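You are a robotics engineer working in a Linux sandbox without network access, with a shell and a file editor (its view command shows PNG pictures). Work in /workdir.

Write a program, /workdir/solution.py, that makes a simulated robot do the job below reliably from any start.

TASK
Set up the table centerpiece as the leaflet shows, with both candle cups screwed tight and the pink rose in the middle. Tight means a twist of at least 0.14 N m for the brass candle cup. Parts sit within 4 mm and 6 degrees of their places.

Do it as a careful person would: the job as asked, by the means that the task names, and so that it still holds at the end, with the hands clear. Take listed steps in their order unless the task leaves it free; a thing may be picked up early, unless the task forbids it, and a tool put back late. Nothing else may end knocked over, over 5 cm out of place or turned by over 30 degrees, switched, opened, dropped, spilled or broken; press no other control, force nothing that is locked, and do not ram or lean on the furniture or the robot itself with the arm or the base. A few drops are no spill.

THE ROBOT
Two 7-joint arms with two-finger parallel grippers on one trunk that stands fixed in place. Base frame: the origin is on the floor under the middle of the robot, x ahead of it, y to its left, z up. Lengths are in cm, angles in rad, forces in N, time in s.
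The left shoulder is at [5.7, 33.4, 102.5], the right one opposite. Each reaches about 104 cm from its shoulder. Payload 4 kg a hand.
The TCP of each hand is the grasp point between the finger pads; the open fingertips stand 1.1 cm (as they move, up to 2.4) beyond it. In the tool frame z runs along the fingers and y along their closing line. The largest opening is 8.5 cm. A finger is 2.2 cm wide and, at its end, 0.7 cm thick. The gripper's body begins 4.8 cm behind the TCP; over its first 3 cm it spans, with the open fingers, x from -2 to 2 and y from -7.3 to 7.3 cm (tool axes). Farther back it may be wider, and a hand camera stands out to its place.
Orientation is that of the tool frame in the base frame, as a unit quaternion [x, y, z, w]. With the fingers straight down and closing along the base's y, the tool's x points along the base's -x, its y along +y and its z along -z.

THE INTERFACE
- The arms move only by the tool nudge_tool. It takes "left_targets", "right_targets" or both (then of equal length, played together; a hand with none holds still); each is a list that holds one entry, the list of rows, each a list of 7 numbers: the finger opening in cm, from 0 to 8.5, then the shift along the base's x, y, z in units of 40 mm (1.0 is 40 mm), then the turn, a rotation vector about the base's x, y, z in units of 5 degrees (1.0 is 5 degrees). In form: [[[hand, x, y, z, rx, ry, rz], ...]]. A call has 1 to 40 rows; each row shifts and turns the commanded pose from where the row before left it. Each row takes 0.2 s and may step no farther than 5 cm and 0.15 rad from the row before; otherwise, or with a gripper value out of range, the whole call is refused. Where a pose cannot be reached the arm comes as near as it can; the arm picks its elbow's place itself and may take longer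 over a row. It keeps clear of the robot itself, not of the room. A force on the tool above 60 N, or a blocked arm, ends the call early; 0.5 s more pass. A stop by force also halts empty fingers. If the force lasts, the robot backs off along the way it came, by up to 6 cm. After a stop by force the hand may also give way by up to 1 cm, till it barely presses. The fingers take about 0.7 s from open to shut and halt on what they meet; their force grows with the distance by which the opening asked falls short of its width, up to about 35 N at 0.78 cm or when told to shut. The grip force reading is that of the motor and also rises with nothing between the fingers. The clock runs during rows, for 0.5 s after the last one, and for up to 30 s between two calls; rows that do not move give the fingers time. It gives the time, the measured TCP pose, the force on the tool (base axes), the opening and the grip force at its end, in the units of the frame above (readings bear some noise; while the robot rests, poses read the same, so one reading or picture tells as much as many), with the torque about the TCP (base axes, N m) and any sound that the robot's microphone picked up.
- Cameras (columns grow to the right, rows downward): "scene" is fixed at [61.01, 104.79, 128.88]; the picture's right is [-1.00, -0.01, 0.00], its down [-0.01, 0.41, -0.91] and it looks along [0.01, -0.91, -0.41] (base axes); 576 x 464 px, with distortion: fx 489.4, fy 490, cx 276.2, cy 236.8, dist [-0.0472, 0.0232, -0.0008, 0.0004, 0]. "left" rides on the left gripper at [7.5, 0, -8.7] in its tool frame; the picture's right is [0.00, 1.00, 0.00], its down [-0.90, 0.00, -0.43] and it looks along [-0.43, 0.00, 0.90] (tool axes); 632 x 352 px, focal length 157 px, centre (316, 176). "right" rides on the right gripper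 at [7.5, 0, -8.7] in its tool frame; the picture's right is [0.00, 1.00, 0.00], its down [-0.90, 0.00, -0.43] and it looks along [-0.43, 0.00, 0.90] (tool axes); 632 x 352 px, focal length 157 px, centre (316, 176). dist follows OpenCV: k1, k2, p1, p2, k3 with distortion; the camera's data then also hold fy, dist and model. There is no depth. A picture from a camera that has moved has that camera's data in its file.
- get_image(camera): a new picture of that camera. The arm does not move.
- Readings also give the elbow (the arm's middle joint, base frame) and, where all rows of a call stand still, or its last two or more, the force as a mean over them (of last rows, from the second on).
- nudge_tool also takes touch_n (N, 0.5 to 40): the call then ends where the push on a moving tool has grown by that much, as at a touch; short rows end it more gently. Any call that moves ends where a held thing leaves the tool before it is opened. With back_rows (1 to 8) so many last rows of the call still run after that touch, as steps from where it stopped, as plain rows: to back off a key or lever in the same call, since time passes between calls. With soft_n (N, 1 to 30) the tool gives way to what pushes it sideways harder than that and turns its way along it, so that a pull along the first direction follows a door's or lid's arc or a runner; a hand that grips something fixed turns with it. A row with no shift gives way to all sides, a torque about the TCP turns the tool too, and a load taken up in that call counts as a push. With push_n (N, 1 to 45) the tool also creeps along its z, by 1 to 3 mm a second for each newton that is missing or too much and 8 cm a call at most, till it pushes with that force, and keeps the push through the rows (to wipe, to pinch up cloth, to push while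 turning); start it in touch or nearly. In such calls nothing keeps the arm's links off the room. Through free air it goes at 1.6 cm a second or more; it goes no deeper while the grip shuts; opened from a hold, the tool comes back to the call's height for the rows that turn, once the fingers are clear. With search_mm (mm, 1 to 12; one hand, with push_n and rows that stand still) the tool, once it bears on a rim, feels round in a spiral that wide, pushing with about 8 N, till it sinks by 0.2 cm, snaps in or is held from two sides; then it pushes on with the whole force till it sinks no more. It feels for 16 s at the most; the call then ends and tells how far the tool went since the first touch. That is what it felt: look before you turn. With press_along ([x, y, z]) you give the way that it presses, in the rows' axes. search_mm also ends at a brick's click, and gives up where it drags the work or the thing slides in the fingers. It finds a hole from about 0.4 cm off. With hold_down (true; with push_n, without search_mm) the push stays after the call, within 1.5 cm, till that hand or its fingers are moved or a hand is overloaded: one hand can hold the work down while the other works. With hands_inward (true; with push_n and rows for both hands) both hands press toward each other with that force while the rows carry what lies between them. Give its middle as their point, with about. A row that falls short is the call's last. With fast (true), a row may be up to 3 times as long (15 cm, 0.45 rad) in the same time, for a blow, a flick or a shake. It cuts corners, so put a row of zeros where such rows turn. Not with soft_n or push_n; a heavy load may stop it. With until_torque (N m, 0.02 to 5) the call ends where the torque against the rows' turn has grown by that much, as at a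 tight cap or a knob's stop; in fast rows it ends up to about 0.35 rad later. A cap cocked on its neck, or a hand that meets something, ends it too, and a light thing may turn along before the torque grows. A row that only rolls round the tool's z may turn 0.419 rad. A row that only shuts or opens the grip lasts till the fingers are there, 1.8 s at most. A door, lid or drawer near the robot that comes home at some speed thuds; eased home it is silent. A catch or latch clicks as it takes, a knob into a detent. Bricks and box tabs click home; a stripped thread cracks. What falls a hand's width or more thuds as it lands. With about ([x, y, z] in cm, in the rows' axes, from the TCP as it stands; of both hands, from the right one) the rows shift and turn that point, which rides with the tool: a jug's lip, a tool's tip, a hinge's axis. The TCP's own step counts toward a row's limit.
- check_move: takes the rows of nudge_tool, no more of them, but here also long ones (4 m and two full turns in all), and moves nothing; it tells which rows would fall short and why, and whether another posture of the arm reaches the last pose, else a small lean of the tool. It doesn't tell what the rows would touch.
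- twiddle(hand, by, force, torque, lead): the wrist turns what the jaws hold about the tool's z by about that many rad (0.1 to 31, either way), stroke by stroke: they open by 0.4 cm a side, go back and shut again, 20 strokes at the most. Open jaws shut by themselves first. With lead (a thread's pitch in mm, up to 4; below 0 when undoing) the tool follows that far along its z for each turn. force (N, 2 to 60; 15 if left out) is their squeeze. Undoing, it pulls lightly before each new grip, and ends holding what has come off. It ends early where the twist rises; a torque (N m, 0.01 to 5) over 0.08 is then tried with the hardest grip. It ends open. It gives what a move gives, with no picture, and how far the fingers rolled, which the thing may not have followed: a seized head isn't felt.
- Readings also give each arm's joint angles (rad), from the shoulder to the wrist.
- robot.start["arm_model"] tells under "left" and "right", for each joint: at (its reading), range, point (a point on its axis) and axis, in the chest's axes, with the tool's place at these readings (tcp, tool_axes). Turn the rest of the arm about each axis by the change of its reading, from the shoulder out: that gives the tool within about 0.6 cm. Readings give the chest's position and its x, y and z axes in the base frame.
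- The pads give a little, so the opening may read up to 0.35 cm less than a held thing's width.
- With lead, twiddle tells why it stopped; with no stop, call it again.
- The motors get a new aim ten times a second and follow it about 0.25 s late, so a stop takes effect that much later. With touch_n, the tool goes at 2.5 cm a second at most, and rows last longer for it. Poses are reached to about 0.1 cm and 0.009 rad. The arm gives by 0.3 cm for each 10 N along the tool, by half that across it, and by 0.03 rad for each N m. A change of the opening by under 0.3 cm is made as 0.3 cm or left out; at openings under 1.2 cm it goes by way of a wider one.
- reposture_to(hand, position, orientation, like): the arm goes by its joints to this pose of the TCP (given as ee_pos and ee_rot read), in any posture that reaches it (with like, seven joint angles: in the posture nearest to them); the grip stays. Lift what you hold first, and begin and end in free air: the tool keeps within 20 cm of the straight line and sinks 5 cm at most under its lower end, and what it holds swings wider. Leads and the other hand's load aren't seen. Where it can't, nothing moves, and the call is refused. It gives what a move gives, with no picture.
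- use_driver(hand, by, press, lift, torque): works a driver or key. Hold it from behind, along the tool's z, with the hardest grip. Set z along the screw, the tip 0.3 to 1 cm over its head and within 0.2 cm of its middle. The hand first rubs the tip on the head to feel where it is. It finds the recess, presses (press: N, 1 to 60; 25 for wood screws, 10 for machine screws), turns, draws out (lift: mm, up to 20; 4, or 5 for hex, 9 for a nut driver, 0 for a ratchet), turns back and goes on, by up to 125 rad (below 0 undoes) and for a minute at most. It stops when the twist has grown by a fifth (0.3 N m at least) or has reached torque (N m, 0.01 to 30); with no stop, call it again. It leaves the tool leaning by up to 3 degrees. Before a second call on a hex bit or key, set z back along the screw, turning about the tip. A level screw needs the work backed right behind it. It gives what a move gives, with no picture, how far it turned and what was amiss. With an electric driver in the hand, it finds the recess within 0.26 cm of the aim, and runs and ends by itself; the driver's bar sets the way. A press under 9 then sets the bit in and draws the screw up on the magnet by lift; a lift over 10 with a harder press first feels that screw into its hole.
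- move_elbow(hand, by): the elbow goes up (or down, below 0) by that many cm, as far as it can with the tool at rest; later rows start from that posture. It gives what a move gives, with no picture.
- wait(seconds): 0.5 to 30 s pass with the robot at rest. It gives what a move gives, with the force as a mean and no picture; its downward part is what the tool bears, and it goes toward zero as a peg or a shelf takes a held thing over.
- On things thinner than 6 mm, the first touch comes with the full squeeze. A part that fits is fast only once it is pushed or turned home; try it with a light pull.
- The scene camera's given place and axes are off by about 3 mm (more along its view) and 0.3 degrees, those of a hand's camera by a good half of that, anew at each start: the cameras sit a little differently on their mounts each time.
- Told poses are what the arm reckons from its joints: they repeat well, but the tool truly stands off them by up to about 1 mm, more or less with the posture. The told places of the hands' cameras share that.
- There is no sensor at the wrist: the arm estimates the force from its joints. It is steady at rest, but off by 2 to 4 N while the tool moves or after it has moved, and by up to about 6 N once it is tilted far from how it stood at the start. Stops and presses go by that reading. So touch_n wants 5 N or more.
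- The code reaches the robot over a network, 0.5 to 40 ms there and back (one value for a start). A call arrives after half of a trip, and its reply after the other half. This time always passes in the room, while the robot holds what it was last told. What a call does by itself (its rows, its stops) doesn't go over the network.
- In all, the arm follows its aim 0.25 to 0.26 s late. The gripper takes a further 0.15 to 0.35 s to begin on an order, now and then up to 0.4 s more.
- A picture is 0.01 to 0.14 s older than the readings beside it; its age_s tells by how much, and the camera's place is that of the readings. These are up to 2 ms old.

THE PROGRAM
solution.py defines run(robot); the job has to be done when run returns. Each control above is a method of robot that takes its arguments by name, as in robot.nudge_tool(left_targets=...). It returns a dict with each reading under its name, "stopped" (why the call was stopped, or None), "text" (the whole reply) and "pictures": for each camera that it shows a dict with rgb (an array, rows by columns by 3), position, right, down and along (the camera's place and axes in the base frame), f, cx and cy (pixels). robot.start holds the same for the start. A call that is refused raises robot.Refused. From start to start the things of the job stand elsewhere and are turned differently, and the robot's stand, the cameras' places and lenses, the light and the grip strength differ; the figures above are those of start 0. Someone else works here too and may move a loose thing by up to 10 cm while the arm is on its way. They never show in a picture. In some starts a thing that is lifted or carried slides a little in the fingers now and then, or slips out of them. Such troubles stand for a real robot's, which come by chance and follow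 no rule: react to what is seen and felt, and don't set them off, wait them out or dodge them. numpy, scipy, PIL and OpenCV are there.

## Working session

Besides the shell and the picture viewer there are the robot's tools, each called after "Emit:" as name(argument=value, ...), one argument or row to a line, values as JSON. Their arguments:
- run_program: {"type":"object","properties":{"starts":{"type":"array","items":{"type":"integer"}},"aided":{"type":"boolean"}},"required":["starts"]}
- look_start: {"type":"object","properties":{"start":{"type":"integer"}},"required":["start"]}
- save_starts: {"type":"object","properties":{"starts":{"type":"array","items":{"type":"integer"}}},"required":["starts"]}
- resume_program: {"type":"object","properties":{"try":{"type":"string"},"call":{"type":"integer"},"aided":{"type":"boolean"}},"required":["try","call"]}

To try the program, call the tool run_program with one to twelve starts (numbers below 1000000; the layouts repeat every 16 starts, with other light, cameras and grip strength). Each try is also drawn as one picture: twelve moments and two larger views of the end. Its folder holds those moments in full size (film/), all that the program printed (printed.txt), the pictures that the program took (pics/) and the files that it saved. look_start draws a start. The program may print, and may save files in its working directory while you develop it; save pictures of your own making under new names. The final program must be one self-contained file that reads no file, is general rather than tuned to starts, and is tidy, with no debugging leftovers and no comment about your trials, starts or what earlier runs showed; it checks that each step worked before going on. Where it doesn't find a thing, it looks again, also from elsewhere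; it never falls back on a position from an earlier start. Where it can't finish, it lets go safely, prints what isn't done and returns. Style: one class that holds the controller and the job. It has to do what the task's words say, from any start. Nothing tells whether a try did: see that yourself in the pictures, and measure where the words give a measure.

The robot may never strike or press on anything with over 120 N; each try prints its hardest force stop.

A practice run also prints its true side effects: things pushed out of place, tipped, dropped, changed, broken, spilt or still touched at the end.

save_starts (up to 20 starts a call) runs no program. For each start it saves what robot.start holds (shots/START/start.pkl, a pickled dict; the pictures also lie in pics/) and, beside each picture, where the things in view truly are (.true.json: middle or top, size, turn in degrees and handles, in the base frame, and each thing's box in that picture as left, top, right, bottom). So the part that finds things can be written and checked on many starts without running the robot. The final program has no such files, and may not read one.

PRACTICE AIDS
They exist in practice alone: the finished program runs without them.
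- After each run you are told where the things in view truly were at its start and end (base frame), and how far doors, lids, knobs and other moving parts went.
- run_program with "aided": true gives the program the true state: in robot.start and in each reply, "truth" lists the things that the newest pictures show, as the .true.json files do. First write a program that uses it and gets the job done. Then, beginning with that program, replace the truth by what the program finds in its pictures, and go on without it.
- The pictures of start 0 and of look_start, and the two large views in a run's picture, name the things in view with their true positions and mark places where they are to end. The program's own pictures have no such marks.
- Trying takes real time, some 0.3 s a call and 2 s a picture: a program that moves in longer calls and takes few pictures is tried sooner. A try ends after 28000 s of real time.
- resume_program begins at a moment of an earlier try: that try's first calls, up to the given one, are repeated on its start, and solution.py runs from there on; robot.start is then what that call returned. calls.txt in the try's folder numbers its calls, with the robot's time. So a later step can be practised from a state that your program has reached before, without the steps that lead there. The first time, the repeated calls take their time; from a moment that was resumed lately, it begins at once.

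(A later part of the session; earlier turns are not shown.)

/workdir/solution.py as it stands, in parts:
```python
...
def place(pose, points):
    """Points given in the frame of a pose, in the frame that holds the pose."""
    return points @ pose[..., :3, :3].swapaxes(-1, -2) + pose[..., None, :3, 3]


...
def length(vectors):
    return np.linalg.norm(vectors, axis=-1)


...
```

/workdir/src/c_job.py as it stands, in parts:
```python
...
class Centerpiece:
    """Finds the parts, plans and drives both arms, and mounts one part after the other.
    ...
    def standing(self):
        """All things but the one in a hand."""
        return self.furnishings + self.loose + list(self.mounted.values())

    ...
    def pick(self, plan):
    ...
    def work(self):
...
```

```bash
cd /workdir; tail -c +29001 src/c_job.py; echo ------; cat dev/t7.py; echo -----; cat dev/lib.py; cat dev/par.sh; cat dev/t6.py; cat dev/t5.py
```

```text
        part.pose = before
            raise RuntimeError(f"the {part.kind} is no longer where it was")

    def watch(self, route):
        """Sends the free hand to where its camera sees a held part and its place from the side; tells if it did."""
        hand = OTHER[route.hand]
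        kind = self.held.part.kind
        target = route.target[:3, 3] + [0, 0, STEPS[kind].entry - STEPS[kind].home + 4]
        options = grid(AZIMUTHS, np.radians([45, 60, 75]), (15, 21, 28, 38))
        poses = shift(*target) @ aim(options[:, 0], options[:, 1]) @ shift(z=-options[:, 2])
        lenses = place(poses, np.array([[7.5, 0, -8.7]]))
        sight = target + (lenses - target) * np.linspace(0.1, 0.9, 24)[:, None]
        tool = carried(shift(z=-4) @ route.path[0], hand_balls(self.state[route.hand + "_width"]))
        hidden = (length(sight[:, :, None] - tool[:, :3]) < tool[:, 3] + 0.5).any((1, 2))
        for thing, solid in self.occluders():
            hidden |= distance(solid, sight).min(-1) < 0.3
        sideways = np.abs(unit(lenses[:, 0] - target) @ route.path[0, :3, Y])
        solids = self.obstacles() + [solid for joints in route.track[::5] for solid in arm_solids(route.hand, joints)]
        found = self.routes(hand, [poses, poses], np.zeros(len(poses), int), self.opening[hand], solids,
                            options[:, 2] / 10 + 3 * (1 - sideways) + 4 * hidden, margin=4, keep=12)
        if found:
            self.travel(found[0])
        return bool(found)

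    def gauge(self, cameras):
        """Measures how the held part sits in the hand, and where the base is, in fresh pictures."""
        hand, part = self.held.hand, self.held.part
        views = [self.view(camera) for camera in cameras]
        spreads = {camera: np.repeat([0.1, 0.001], 3) for camera in cameras if camera != hand}
        pads = self.tcp(hand) @ shift(z=1.3)
        slack = np.array([0.5, 0.04, 0.5, 0.008, 0.15, 0.008])
        refine([part, self.base], views, self.occluders(), [(pads, slack), self.slack(self.base, 0.1)],
               (8, 6, 4, 3, 2, 2), spreads)
        self.held.hold = np.linalg.inv(self.tcp(hand)) @ part.pose
        if self.base.support < 0.4:
            raise RuntimeError("the base is no longer where it was")
        return views

    # ------------------------------------------------------------ the steps of the job

    def pick(self, plan):
        route, part = plan.pick, plan.part
        hand, step = route.hand, STEPS[part.kind]
        self.rest(OTHER[hand])
        if abs(self.opening[hand] - step.opening) > 0.1:
            self.grip(hand, step.opening)
        self.travel(route)
        tool = np.linalg.inv(part.pose) @ route.keys[2]
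        views = [self.view(hand), self.view("scene")]
        self.sight(part, views)
        self.move(hand, [part.pose @ tool @ shift(z=-6)] * 2, stride=2)
        closest = self.view(hand)
        self.sight(part, views[:1] + [closest, self.view("scene")])
        grasp = part.pose @ tool
        self.settle(hand, grasp @ shift(z=-5))
        if self.move(hand, [grasp], stride=0.5, touch_n=9) and length(self.tcp(hand)[:3, 3] - grasp[:3, 3]) > 0.3:
            self.move(hand, [grasp @ shift(z=-6)], stride=1.5)
            raise RuntimeError(f"the fingers met something on their way to the {part.kind}")
        self.grip(hand, 0)
        if not step.widths[0] < self.state[hand + "_width"] < step.widths[1]:
            self.grip(hand, step.opening)
            self.move(hand, [grasp @ shift(z=-6)], stride=1.5)
            raise RuntimeError(f"the fingers did not close on the {part.kind}")
        self.loose = [other for other in self.loose if other is not part]
        # The jaws have centred the part between them.
        hold = np.linalg.inv(self.tcp(hand)) @ part.pose
        axis = hold[:3, Z] * [1, 0, 1]
        hold[:3, :3] = spin(np.cross(hold[:3, Z], unit(axis)))[:3, :3] @ hold[:3, :3]
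        hold[:3, 3] = (np.linalg.inv(self.tcp(hand)) @ grasp @ np.linalg.inv(tool))[:3, 3] * [1, 0, 1]
        self.held = Record(hand=hand, part=part, hold=hold, failures=0, aside=plan.set.spot is None)
        self.move(hand, [shift(z=4) @ self.tcp(hand)], stride=0.8)
        self.move(hand, [shift(z=9) @ grasp], stride=1.5)

    def route_for_held(self, wish=None):
        """The best route for the held part as it sits now: to the base, or else to a bare patch of the table."""
        hand, part = self.held.hand, self.held.part
        tool = np.linalg.inv(self.held.hold)
        arcs = (180, 120, 90, 75, 60, 45, 35) if part.kind == "cup" else (0,)
        ways = [Record(tool=tool, arc=np.radians(arc), cost=120 / max(arc, 1)) for arc in arcs]
        spots = [] if self.held.aside or self.held.failures > 1 else self.open_spots(part)
        wished = [] if wish is None else [(wish.target if wish.spot is None else self.place_of(part.kind, wish.spot),
                                           wish.spot)]
        for targets in (wished, [(self.place_of(part.kind, spot), spot) for spot in spots], None):
            found = [(route.cost + ways[group].cost, route)
                     for target, spot in (self.free_places(part) if targets is None else targets)
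                     for group, route in self.set_routes(hand, part.kind, ways, target, spot).items()]
            if found:
                return min(found, key=lambda pair: pair[0])[1]
        raise RuntimeError(f"there is no place within reach for the held {part.kind}")

    def tool_over(self, target, like):
        """The tool pose, close to another, that puts the held part in a target pose whatever its own turn."""
        pose = like @ self.held.hold
        tilt = np.cross(pose[:3, Z], target[:3, Z])
        pose = spin(unit(tilt) * np.arctan2(length(tilt), pose[:3, Z] @ target[:3, Z])) @ pose
        pose[:3, 3] = target[:3, 3]
        return pose @ np.linalg.inv(self.held.hold)

    def let_go(self, route):
        hand, part = self.held.hand, self.held.part
        self.held = None
        self.grip(hand, STEPS[part.kind].opening)
        back = self.tcp(hand) @ shift(z=-6)
        self.move(hand, [back], stride=1.2)
        self.move(hand, [shift(z=5) @ back])

    def put_aside(self, route):
        hand, part = self.held.hand, self.held.part
        self.travel(route)
        self.move(hand, [self.tool_over(shift(z=2) @ route.target, route.keys[1])], stride=1, touch_n=8)
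        self.move(hand, [self.tool_over(shift(z=-0.05) @ route.target, route.keys[1])], stride=0.2, touch_n=5)
        self.let_go(route)
        self.loose.append(part)
        self.sight(part, [self.view(hand), self.view("scene")])

    def mount(self, route):
        hand, part, spot = self.held.hand, self.held.part, route.spot
        kind, step = part.kind, STEPS[part.kind]
        self.travel(route)
        cameras = [hand, "scene"] + ([OTHER[hand]] if self.watch(route) else [])

        def over(height, aside=(0, 0)):
            return self.tool_over(self.base.pose @ shift(spot + aside[0], aside[1], height), route.keys[1])

        self.gauge(cameras)
        self.move(hand, [over(step.entry + 2.5)], stride=1, touch_n=8)
        for aside in [(0, 0), (0, 0), *ring(0.4 if kind == "rose" else 0.18, 0, 6)[[0, 3, 1, 4, 2, 5], :2]]:
            self.settle(hand, over(step.entry + 1))
            self.gauge(cameras)
            self.settle(hand, over(step.entry + 0.5, aside))
            short = self.short_of_home(kind, np.linalg.inv(self.held.hold))
            depth = step.home + (THREAD_DEPTH if kind == "cup" else short)
            self.move(hand, [over(depth - (0 if short else 0.3), aside)], stride=0.2, touch_n=5.5)
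            if part.pose[Z, 3] - self.base.pose[Z, 3] < depth + (1.5 if kind == "rose" else 0.3):
                break
            self.move(hand, [shift(z=1) @ self.tcp(hand)], stride=0.5)
        else:
            self.held.failures += 1
            self.move(hand, [over(step.entry + 6)], stride=1)
            raise RuntimeError(f"the {kind} does not go into its place")
        if kind == "cup":
            self.held = None
            self.screw(hand, part, route)
            self.held = Record(hand=hand, part=part)
        self.let_go(route)
        part.pose = self.place_of(kind, spot)
        self.mounted[kind, spot] = part
        if not self.sits(part, [self.view(camera) for camera in cameras]):
            raise RuntimeError(f"the {kind} was not seen in its place")

    def twist(self, hand, axis):
        """The torque on the tool about an upright axis, anticlockwise from above."""
        lever = (self.tcp(hand)[:3, 3] - axis) / 100
        return self.state[hand + "_ft_torque"][Z] + np.cross(lever, self.state[hand + "_ft_force"])[Z]

    def screw(self, hand, cup, route):
        """Turns a cup down its stud stroke by stroke, till it resists a twist."""
        start, axis = self.tcp(hand), cup.pose[:3, 3]
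        turned = 0.0

        def swing(begin, end, sink, **guards):
            angles = np.linspace(begin, end, int(abs(end - begin) / 0.105) + 2)[1:]
            drop = np.minimum((turned + sink * (angles - begin)) * THREAD_PITCH / (2 * np.pi), THREAD_DEPTH)
            return self.move(hand, shift(*axis) @ shift(z=-drop) @ turn(Z, -angles) @ shift(*-axis) @ start,
                             sweep=0.14, **guards)

        def angle():
            change = self.tcp(hand)[:3, :3] @ start[:3, :3].T
            return route.arc / 2 + wrap(np.arctan2(change[X, Y], change[X, X]) - route.arc / 2)

        for _ in range(int(10 * np.pi / route.arc) + 6):
            begin = angle()
            stopped = swing(begin, route.arc, True, until_torque=0.3)
            turned += angle() - begin
            self.grip(hand, STEPS["cup"].opening - 0.6)
            swing(angle(), 0, False)
            if stopped or turned > 6.2 * np.pi:
                swing(0, 0.1, False)
                free = self.twist(hand, axis)
                self.grip(hand, 0)
                for end in (0.2, 0.3):
                    swing(end - 0.1, end, False)
                    if self.twist(hand, axis) - free > TIGHT:
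                        return
                turned += 0.2
            else:
                self.grip(hand, 0)
        self.grip(hand, STEPS["cup"].opening)
        self.move(hand, [self.tcp(hand) @ shift(z=-8)], stride=1.2)
        raise RuntimeError("the cup does not get tight")

    def missing(self):
        return [(kind, spot) for kind, step in STEPS.items() for spot in step.places if (kind, spot) not in self.mounted]

    def advance(self):
        """Moves one part."""
        wish = None
        if not self.held:
            plan = self.choose(self.missing()[0][0])
            self.pick(plan)
            wish = plan.set
        self.rest(OTHER[self.held.hand])
        route = self.route_for_held(wish)
        if route.spot is None:
            self.put_aside(route)
        else:
            self.mount(route)

    def work(self):
        setbacks, known = 0, False
        while setbacks < 12:
            try:
                if not known:
                    known = self.survey() or self.survey() or True
                if not self.missing():
                    break
                self.advance()
                known = bool(self.missing())
            except (RuntimeError, self.robot.Refused) as trouble:
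                print(f"Setback: {trouble}.")
                setbacks, known = setbacks + 1, False
        if self.missing():
            print("Not done: " + ", ".join(f"the {kind} at {spot:+.1f} cm" for kind, spot in self.missing()) + ".")
        else:
            print("The centerpiece is set up.")


def run(robot):
    Centerpiece(robot).work()
------
# offline planning test on the fitted layouts
from lib import *
class Fake:
    Refused=KeyError
    def __init__(s,st): s.start=st
for s in map(int,sys.argv[1:]):
    st=pickle.load(open(f'/workdir/shots/{s}/start.pkl','rb'));c=Centerpiece(Fake(st))
    F,A,C=pickle.load(open(f'/workdir/data/fit{s}.pkl','rb'));V,T=load(s);V=V[1:]
    c.furnishings,c.loose=F,A
    for p in A: p.pink=p.kind=='rose' and seen_share(V,'pink',head_points(p.pose))>.25
    floor = np.array([[*ROOM[0, :2], TABLE], [*ROOM[1, :2], TABLE + CELL]])
    c.bare = vote(V, "grey", floor, [solids_of(b)[0] for b in F[:3]]);c.bare.share = ndimage.minimum_filter(ndimage.median_filter(c.bare.share, (5, 5, 1)), (9, 9, 1))
    out=[];t0=time.time()
    for _ in range(14):
        if not c.missing(): break
        try: p=c.choose(c.missing()[0][0])
        except RuntimeError as e: out.append('FAIL '+str(e));break
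        w=p.way.tool;h=place(w,np.array([[0,0,1.4]]))[0,2]
        out.append('%s%s%s %s h%.0f t%.0f%s c%.1f'%(p.part.kind[:3],'P'*p.part.pink,'*ASIDE' if p.set.spot is None else '%+.0f'%p.set.spot,p.pick.hand[0],h,np.degrees(np.arccos(-w[2,2])),'' if w[0,0]+w[2,0]>0 else 'd',p.cost))
        p.part.pose=p.set.target
        if p.set.spot is not None: c.loose=[x for x in c.loose if x is not p.part];c.mounted[p.part.kind,p.set.spot]=p.part
    print(s,'%.0fs'%(time.time()-t0),' | '.join(out),flush=True)
-----
import pickle,time,glob,sys,os
import numpy as np
np.set_printoptions(precision=2,suppress=True,linewidth=170)
SRC=''.join(open(f).read() for f in sorted(glob.glob('/workdir/src/*.py')))
open('/tmp/sol_%d.py'%os.getpid(),'w').write(SRC)
exec(compile(SRC,'/tmp/sol_%d.py'%os.getpid(),'exec'))
def robot_balls(st): return np.concatenate([arm_balls(h,np.array(st[h+'_joint angles']),hand_balls(st[h+'_width'])) for h in HANDS])
def load(s):
    d=pickle.load(open(f'/workdir/data/s{s}.pkl','rb'))
    return [make_view(v['cam'],v,robot_balls(v['state']),np.eye(4)) for v in d['views']],d['truth']
def u8(c): return (np.clip(c*185,0,255)[...,::-1]).astype(np.uint8).copy()
def sheet(ims,cols,out='/workdir/v/a.png'):
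    H=max(i.shape[0] for i in ims);W=max(i.shape[1] for i in ims)
    ims=[cv2.copyMakeBorder(i,0,H-i.shape[0],0,W-i.shape[1],0) for i in ims]
    while len(ims)%cols: ims.append(0*ims[0])
    cv2.imwrite(out,np.vstack([np.hstack(ims[i:i+cols]) for i in range(0,len(ims),cols)]))
cd /workdir/dev; (OMP_NUM_THREADS=1 OPENBLAS_NUM_THREADS=1 python $1 0 1 2 3 4 5 6 7 > /tmp/o1 2>&1 & OMP_NUM_THREADS=1 OPENBLAS_NUM_THREADS=1 python $1 8 9 10 11 12 13 14 15 > /tmp/o2 2>&1; wait); cat /tmp/o1 /tmp/o2
from t5 import *
MOUNTS={'left':np.array([.2]*3+[.003]*3),'right':np.array([.2]*3+[.003]*3),'scene':np.array([.3,.3,.6]+[.006]*3)}
def owned(th): return [(t,s) for t in th for s in solids_of(t)]
def slack(t):
    if t.kind not in PARTS: return t.pose,np.array([2,2,.02,1e-4,1e-4,.1])
    mid=t.pose@shift(z=np.mean(PARTS[t.kind].shows))
    if abs(t.pose[2,2])>.99: return mid,np.array([1,1,.05,*[.02 if t.kind=='rose' else .004]*2,1e-4])
    return mid,np.array([1,1,1,.1,.1,1e-4])
def settle(t,F):
    if t.pose[2,2]>.99:
        inrack=any(f.kind=='rack' and distance(solids_of(f)[0],np.r_[t.pose[:2,3],TABLE+2])<0 for f in F)
        t.pose[2,3]=TABLE+inrack*{'rose':.6}.get(t.kind,1.2)
    if t.pose[2,2]<-.99: t.pose[2,3]=TABLE+17.6
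if __name__=='__main__':
  E=[]
  for s in map(int,sys.argv[1:]):
    V,T=load(s);V=V[1:];t0=time.time()
    F=find_furnishings(V);S=[x for f in F for x in solids_of(f)];B=F[:3]
    refine(B,V,owned(F),[slack(b) for b in B],(6,4,3,2,2),MOUNTS)
    out=[];A=[]
    for k in PARTS:
        P=find_parts(V,k,PARTS[k].count+1+(k=='rose'),S)
        for p in P:
            settle(p,F);refine([p],V,owned(F),[slack(p)],(4,3,2,2))
            ex='' if k!='rose' else ',h%.2f,p%.2f'%(seen_share(V,'petals',head_points(p.pose)),seen_share(V,'pink',head_points(p.pose)))
            e=length(err(p,T)[:3])
            if k=='rose' or p is P[-1] or p is P[-2]: out.append(f'{k[0:2]} {p.score:.2f},{p.support:.2f},{p.matched:.0f}{ex}({e:.1f})'+(str(p.pose[:3,3].round()) if e>5 and p.score>.35 else ''))
        A+=P[:PARTS[k].count]
    C=refine(B+A,V,owned(F+A),[slack(b) for b in B+A],(3,2,2),MOUNTS)
    print(s,'%.0fs'%(time.time()-t0),' '.join(out),flush=True)
    E+=[(s,t.kind,err(t,T),t.support) for t in B+A]
    pickle.dump((F,A,C),open(f'/workdir/data/fit{s}.pkl','wb'))
  pickle.dump(E,open(f'/tmp/E{sys.argv[1]}.pkl','wb'))
from lib import *
NAMES={'cup':'cup','tube':'tube','candle':'taper','rose':'silk','base':'base','rack':'holder','leaflet':'leaf'}
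MID={'cup':1.85,'tube':4.4,'candle':7.5,'rose':8.8,'base':2.25,'rack':1.8,'leaflet':13.25}
def err(t,T):
    c=place(t.pose,np.array([[0,0,MID[t.kind]]]))[0]
    u=min([u for u in T if NAMES[t.kind] in u['name']],key=lambda u:length(c-u['centre']))
    if t.kind in PARTS: a=np.degrees(np.arccos(np.clip(t.pose[2,2],-1,1)))-u['tilt']
    else: a=(np.degrees(np.arctan2(t.pose[1,0],t.pose[0,0]))-u['yaw']+45)%90-45
    return np.r_[c-u['centre'],a]
if __name__=='__main__':
  for s in map(int,sys.argv[1:]):
    V,T=load(s);V=V[1:];t0=time.time()
    F=find_furnishings(V);S=[x for f in F for x in solids_of(f)]
    out=[f'{f.kind} {f.score:.2f} {length(err(f,T)[:3]):.1f}/{err(f,T)[3]:.0f}' for f in F]
    for k in PARTS:
        P=find_parts(V,k,PARTS[k].count+1,S)
        out.append(k+' '+' '.join(f'{p.score:.2f}({length(err(p,T)[:3]):.1f}/{err(p,T)[3]:.0f})' for p in P))
    print(s,'%.0fs'%(time.time()-t0),' | '.join(out),flush=True)
```

```bash
cd /workdir/dev; sed -i "s/'P'\*p.part.pink/'P'*bool(p.part.pink)/" t7.py; time sh par.sh t7.py
```

```text
0 19s cup+16 l h3 t28 c1.3 | cup-16 l h3 t15 c0.6 | tub+7 l h7 t45 c0.7 | tub+0 l h7 t30 c0.1 | tub-7 l h7 t15 c-0.2 | can+16 l h8 t60 c0.6 | can-16 l h8 t60 c1.0 | ros+7 r h12 t84 c1.6 | ros-7 r h12 t84 c2.7 | rosP+0 l h12 t72d c2.2
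1 23s cup+16 l h3 t28 c1.8 | cup-16 l h3 t15 c0.6 | tub+7 l h7 t62 c1.2 | tub+0 r h7 t30 c0.1 | tub-7 l h7 t15 c-0.2 | can+16 l h8 t60 c0.5 | can-16 l h9 t45 c2.0 | ros+7 l h12 t84 c1.9 | ros-7 l h12 t84 c1.1 | rosP+0 l h12 t94 c1.6
2 18s cup+16 l h3 t15 c1.3 | ros*ASIDE l h9 t72d c6.7 | cup-16 l h3 t15 c0.6 | tub+7 l h7 t45 c0.8 | tub+0 l h7 t15 c-0.2 | tub-7 l h7 t15 c-0.2 | can+16 l h9 t45 c0.4 | can-16 l h8 t60 c1.0 | ros+7 l h13 t84 c2.4 | ros-7 l h12 t84d c1.6 | rosP+0 l h12 t84d c2.8
3 20s cup+16 l h3 t15 c0.9 | cup-16 r h3 t0 c0.4 | tub+7 l h7 t30 c0.1 | tub+0 l h7 t15 c-0.2 | tub-7 l h7 t15 c-0.2 | can+16 l h9 t45 c0.7 | can-16 l h8 t74 c1.4 | rosP+0 r h9 t84 c8.8 | ros+7 l h12 t84 c1.3 | ros-7 r h12 t84 c2.0
4 20s cup+16 l h3 t48 c3.9 | cup-16 l h3 t0 c0.4 | tub+7 l h7 t15 c0.0 | tub+0 l h7 t15 c-0.1 | tub-7 l h7 t15 c-0.2 | can+16 l h11 t28 c0.9 | can-16 l h8 t60 c1.2 | rosP+0 r h12 t84 c1.3 | ros+7 l h12 t84 c2.0 | ros-7 l h12 t84 c3.0
5 22s cup+16 l h3 t15 c0.7 | cup-16 l h3 t0 c0.4 | tub+7 l h7 t62 c1.2 | tub+0 l h7 t15 c-0.0 | tub-7 l h7 t15 c-0.2 | can+16 r h8 t60 c0.8 | can-16 l h8 t60 c1.2 | ros+7 r h12 t84 c1.7 | ros-7 l h12 t84 c1.9 | rosP+0 l h12 t84 c1.8
6 17s cup+16 r h3 t0 c0.4 | cup-16 l h3 t15 c1.5 | tub-7 l h7 t45 c0.5 | tub+0 l h7 t15 c-0.2 | tub+7 l h7 t15 c-0.2 | can-16 l h8 t60 c-0.0 | can+16 l h9 t45 c0.8 | ros-7 r h11 t84 c1.9 | ros+7 r h12 t84d c2.1 | rosP+0 r h12 t84 c3.7
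7 19s cup-16 r h3 t0 c0.7 | cup+16 l h3 t0 c0.4 | tub+0 l h7 t45 c5.5 | tub+7 l h7 t15 c-0.0 | tub-7 l h7 t15 c-0.2 | can+16 l h11 t28 c1.0 | can-16 l h8 t60 c0.8 | ros+7 r h12 t72 c2.0 | rosP+0 r h12 t72d c1.9 | ros-7 r h12 t72 c2.8
8 21s cup-16 l h3 t15 c0.8 | cup+16 r h3 t0 c0.4 | tub-7 l h7 t30 c0.4 | tub+0 l h7 t30 c0.0 | tub+7 l h7 t15 c-0.2 | can-16 l h9 t45 c0.5 | can+16 l h8 t60 c0.6 | rosP+0 r h12 t84 c1.7 | ros-7 l h12 t84 c1.5 | ros+7 l h12 t84 c3.8
9 21s cup+16 l h3 t28 c2.6 | ros*ASIDE r h13 t72 c7.5 | cup-16 l h3 t0 c0.3 | tub+7 l h7 t15 c-0.2 | tub+0 l h7 t15 c-0.2 | tub-7 l h7 t15 c-0.2 | can+16 l h11 t82 c2.5 | can-16 r h11 t28 c0.8 | ros+7 l h12 t84 c1.6 | ros-7 r h12 t84 c1.8 | rosP+0 l h12 t84 c0.8
10 17s cup-16 l h3 t15d c2.7 | cup+16 l h3 t28 c1.5 | tub-7 l h7 t45 c1.9 | tub+0 l h7 t30 c0.1 | tub+7 l h7 t15 c-0.2 | can-16 l h11 t28 c0.8 | can+16 l h9 t45 c0.9 | ros-7 r h9 t84 c10.9 | ros+7 l h10 t94d c6.2 | rosP+0 l h12 t94 c2.4
11 22s cup+16 l h3 t40 c2.6 | cup-16 r h3 t0 c0.6 | tub+7 l h7 t15 c-0.2 | tub+0 l h7 t15 c-0.2 | tub-7 l h7 t15 c-0.2 | can+16 l h8 t60 c0.7 | can-16 l h9 t45 c0.6 | rosP+0 r h12 t72d c2.9 | ros+7 l h12 t84 c1.3 | ros-7 r h12 t84 c1.4
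12 19s cup-16 r h3 t0 c0.4 | cup+16 l h3 t15 c1.6 | tub+7 l h7 t30 c0.2 | tub+0 l h7 t15 c-0.2 | tub-7 r h7 t15 c-0.2 | can+16 l h9 t45 c0.5 | can-16 l h9 t45 c0.6 | rosP+0 r h12 t84 c6.1 | ros+7 l h12 t84 c3.6 | ros-7 l h12 t84 c3.9
13 22s cup-16 l h3 t15 c0.9 | cup+16 r h3 t0 c0.4 | tub-7 l h7 t45 c1.3 | tub+0 l h7 t15 c-0.1 | tub+7 l h7 t15 c-0.2 | can-16 l h9 t45 c0.6 | can+16 l h9 t45 c0.4 | ros-7 r h13 t84 c4.9 | rosP+0 r h13 t84 c3.5 | ros+7 r h12 t72 c3.5
14 19s cup+16 l h3 t15 c1.5 | cup-16 l h3 t15 c0.6 | tub+7 l h7 t30 c0.2 | tub+0 l h7 t30 c0.1 | tub-7 l h7 t15 c-0.2 | can+16 l h8 t60 c0.5 | can-16 l h8 t74 c1.1 | ros+7 l h12 t84 c1.6 | ros-7 l h12 t84 c1.2 | rosP+0 l h12 t94 c1.2
15 17s cup-16 l h3 t15 c1.5 | cup+16 r h3 t0 c0.4 | tub-7 l h7 t30 c0.1 | tub+0 l h7 t30 c0.1 | tub+7 l h7 t15 c-0.2 | can-16 r h9 t45 c2.3 | can+16 l h9 t45 c0.9 | ros-7 l h12 t84 c1.7 | rosP+0 r h12 t84 c2.6 | FAIL no rose can be brought to its place
real	2m44.007s
user	5m21.617s
sys	0m1.617s
```

View /workdir/start0/pics/000_scene.png

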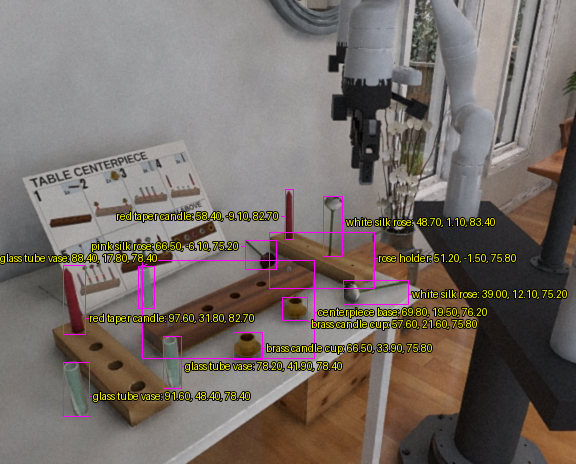

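```bash
cd /workdir; cat > dev/trace.py <<'EOF'


# ================= development tracer (not part of the final program)
import pickle as _pk, time as _tm, traceback as _tb, functools as _ft
np.set_printoptions(precision=2, suppress=True, linewidth=200)
_NAMES={'cup':'cup','tube':'tube','candle':'taper','rose':'silk','base':'base','rack':'holder','leaflet':'leaf'}
_MID={'cup':1.85,'tube':4.4,'candle':7.5,'rose':8.8,'base':2.25,'rack':1.8,'leaflet':13.25}
_log=open('log.txt','w',buffering=1)
_G=Record(c=None,truth=None,n=0,calls=0,depth=0)
def L(*a):
    print('%6.1f #%d'%(_G.c.state['time'] if _G.c else 0,_G.calls),' '*_G.depth,*a,file=_log)
def _err(t):
    T=[u for u in (_G.truth or []) if _NAMES[t.kind] in u['name']]
    c=place(t.pose,np.array([[0,0,_MID[t.kind]]]))[0]
    tilt=np.degrees(np.arccos(np.clip(t.pose[2,2],-1,1)))
    s='%s@%s t%.1f'%(t.kind,c,tilt)
    if T:
        u=min(T,key=lambda u:length(c-u['centre']))
        a=tilt-u.get('tilt',0) if t.kind in PARTS else (np.degrees(np.arctan2(t.pose[1,0],t.pose[0,0]))-u['yaw']+45)%90-45
        s+=' ERR%s %.1f'%(c-u['centre'],a)
    return s+' sup%.2f'%getattr(t,'support',-1)
class _Robot:
    def __init__(s,r): s.r=r; s.start=r.start; s.Refused=r.Refused
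    def __getattr__(s,name):
        def f(**k):
            out=getattr(s.r,name)(**k); _G.calls+=1
            if out.get('truth') and name=='get_image':
                new={u['name']+str(np.round(u['centre'],-1)):u for u in out['truth']}
                _G.truth=(_G.truth if _G.stamp==_G.c.state['time'] and _G.truth else [])+list(out['truth']); _G.stamp=_G.c.state['time']
            if name=='get_image':
                _G.n+=1
                pic=out['pictures'][k['camera']]
                _G.pics.append(dict(pic,cam=k['camera'],state={a:b for a,b in _G.c.state.items() if a not in('pictures','text','truth')},truth=out.get('truth'),n=_G.n))
                L('pic',_G.n,k['camera'])
            else:
                h=k.get('hand') or ('left' if 'left_targets' in k else 'right' if 'right_targets' in k else None)
                if h:
                    ex={a:b for a,b in k.items() if a in('touch_n','until_torque','push_n','search_mm','soft_n')}
                    rows=len(k[h+'_targets'][0]) if h+'_targets' in k else name
                    print('%6.1f #%d'%(out['time'],_G.calls),' '*_G.depth,'.',h[0],rows,ex or '',np.array(out[h+'_ee_pos']),'w%.2f'%out[h+'_width'],'F',np.array(out[h+'_ft_force']).round(1),'T',np.array(out[h+'_ft_torque']),out['stopped'] or '',out.get('sound') or '',file=_log)
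            return out
        return f
_G.stamp=None;_G.pics=[]
def _wrap(name,after=None,before=None):
    f=getattr(Centerpiece,name)
    @_ft.wraps(f)
    def g(self,*a,**k):
        L('>',name,before(self,*a,**k) if before else ''); _G.depth+=1; t=_tm.process_time()
        try: r=f(self,*a,**k)
        except Exception as e:
            _G.depth-=1; L('!',name,repr(e),after(self,None,*a,**k) if after and name in('sight','gauge') and (name=='sight' or self.held) else ''); raise
        _G.depth-=1
        if after: L('<',name,after(self,r,*a,**k),'cpu%.1f'%(_tm.process_time()-t))
        return r
    setattr(Centerpiece,name,g)
def _way(w): return 'h%.1f t%.0f'%(place(w,np.array([[0,0,1.4]]))[0,2],np.degrees(np.arccos(np.clip(-w[2,2],-1,1))))
def _snap(self):
    _pk.dump(dict(F=self.furnishings,loose=self.loose,mounted=self.mounted,held=self.held,corr=self.corrections,bare=getattr(self,'bare',None),n=_G.n,opening=self.opening,
        state={a:b for a,b in self.state.items() if a not in('pictures','text','truth')}),open('snap%04d.pkl'%_G.calls,'wb'))
    return ''
_wrap('survey',lambda s,r,*a,**k:str(r)+_snap(s)+''.join('\n        '+_err(t)+(' P' if getattr(t,'pink',0) else '')+' sc%.2f'%getattr(t,'score',0) for t in s.standing()))
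_wrap('choose',lambda s,r,k:'%s %s -> %s %s c%.1f arc%.0f'%(r.pick.hand,_err(r.part),r.set.spot,_way(r.way.tool),r.cost,np.degrees(r.way.arc)),lambda s,k:k+_snap(s))
_wrap('sight',lambda s,r,p,*a,**k:_err(p))
_wrap('sits',lambda s,r,p,*a,**k:str(r)+' '+_err(p))
_wrap('gauge',lambda s,r,*a,**k:_err(s.held.part)+' '+_way(np.linalg.inv(s.held.hold))+' | '+_err(s.base))
_wrap('watch',lambda s,r,*a,**k:r)
_wrap('route_for_held',lambda s,r,*a,**k:'%s c%.1f arc%.0f'%(r.spot,r.cost,np.degrees(r.arc)))
_wrap('twist',lambda s,r,*a:'%.3f'%r)
for _n in('pick','mount','put_aside','screw','let_go'): _wrap(_n)
def run(robot):
    _G.c=c=Centerpiece(_Robot(robot))
    try: c.work()
    except Exception: print(_tb.format_exc()[-900:])
    finally:
        _pk.dump(_G.pics,open('views.pkl','wb'))
        print('t=%.0f calls=%d'%(c.state['time'],_G.calls))
EOF
cat > mk.sh <<'EOF'
cd /workdir; if [ "$1" = final ]; then cat src/*.py > solution.py; else cat src/*.py dev/trace.py > solution.py; fi; python -m py_compile solution.py && echo ok
EOF
sh mk.sh; df -h /workdir | tail -1; du -sh runs
```

```text
ok
/dev/vda        252G  2.1G   80G   3% /
455M	runs
```

Emit:
run_program(
  starts=[0],
  aided=true,
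)

```text
start 0: the program ran to its end; ended at 957 s after 670 calls; force stops 0; side effects: cp cup1 is still touched; picture: runs/017_start0/film.png
truly, at the start (base frame, cm): centerpiece base middle [69.8, 19.5, 76.2], turned -136.0 degrees; glass tube vase middle [78.2, 41.9, 78.4], turned -158.0 degrees; white silk rose middle [39.0, 12.1, 75.2], turned 118.0 degrees; glass tube vase middle [88.4, 17.8, 78.4], turned -162.0 degrees; pink silk rose middle [66.5, -6.1, 75.2], turned -159.0 degrees; glass tube vase middle [91.6, 48.4, 78.4], turned 101.0 degrees; white silk rose middle [48.7, 1.1, 83.4], turned -57.0 degrees; red taper candle middle [97.6, 31.8, 82.7], turned -135.0 degrees; red taper candle middle [58.4, -9.1, 82.7], turned -137.0 degrees; brass candle cup middle [66.5, 33.9, 75.8], turned 83.0 degrees; brass candle cup middle [57.6, 21.6, 75.8], turned -134.0 degrees; rose holder middle [51.2, -1.5, 75.8], turned -137.0 degrees
truly, at the end (base frame, cm): centerpiece base middle [69.9, 20.3, 76.2], turned -136.0 degrees; glass tube vase middle [78.2, 41.9, 78.4], turned -158.0 degrees; white silk rose middle [39.0, 12.1, 75.2], turned 118.0 degrees; glass tube vase middle [88.4, 17.8, 78.4], turned -162.0 degrees; pink silk rose middle [66.5, -6.1, 75.2], turned -159.0 degrees; glass tube vase middle [91.6, 48.4, 78.4], turned 101.0 degrees; white silk rose middle [48.7, 1.1, 83.4], turned -57.0 degrees; red taper candle middle [97.6, 31.8, 82.7], turned -135.0 degrees; red taper candle middle [58.4, -9.1, 82.7], turned -137.0 degrees; brass candle cup middle [58.7, 9.5, 79.7], turned 47.0 degrees; brass candle cup middle [81.0, 31.0, 86.5], turned -80.0 degrees; vase holder middle [90.2, 39.2, 75.8], turned -135.0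 degrees; centerpiece leaflet middle [94.9, 0.0, 87.3], turned -129.0 degrees; rose holder middle [51.2, -1.5, 75.8], turned -137.0 degrees
Setback: the right arm has no clear way.
Setback: the left arm fell short.
Setback: the left arm fell short.
Setback: the right arm has no clear way.
Setback: the right arm has no clear way.
Setback: the right arm has no clear way.
Setback: the right arm has no clear way.
Setback: the right arm has no clear way.
Setback: the right arm has no clear way.
Setback: the right arm has no clear way.
Setback: the right arm has no clear way.
Setback: the right arm has no clear way.
Not done: the cup at +15.5 cm, the tube at -7.0 cm, the tube at +0.0 cm, the tube at +7.0 cm, the candle at -15.5 cm, the candle at +15.5 cm, the rose at -7.0 cm, the rose at +0.0 cm, the rose at +7.0 cm.
t=957 calls=670
```

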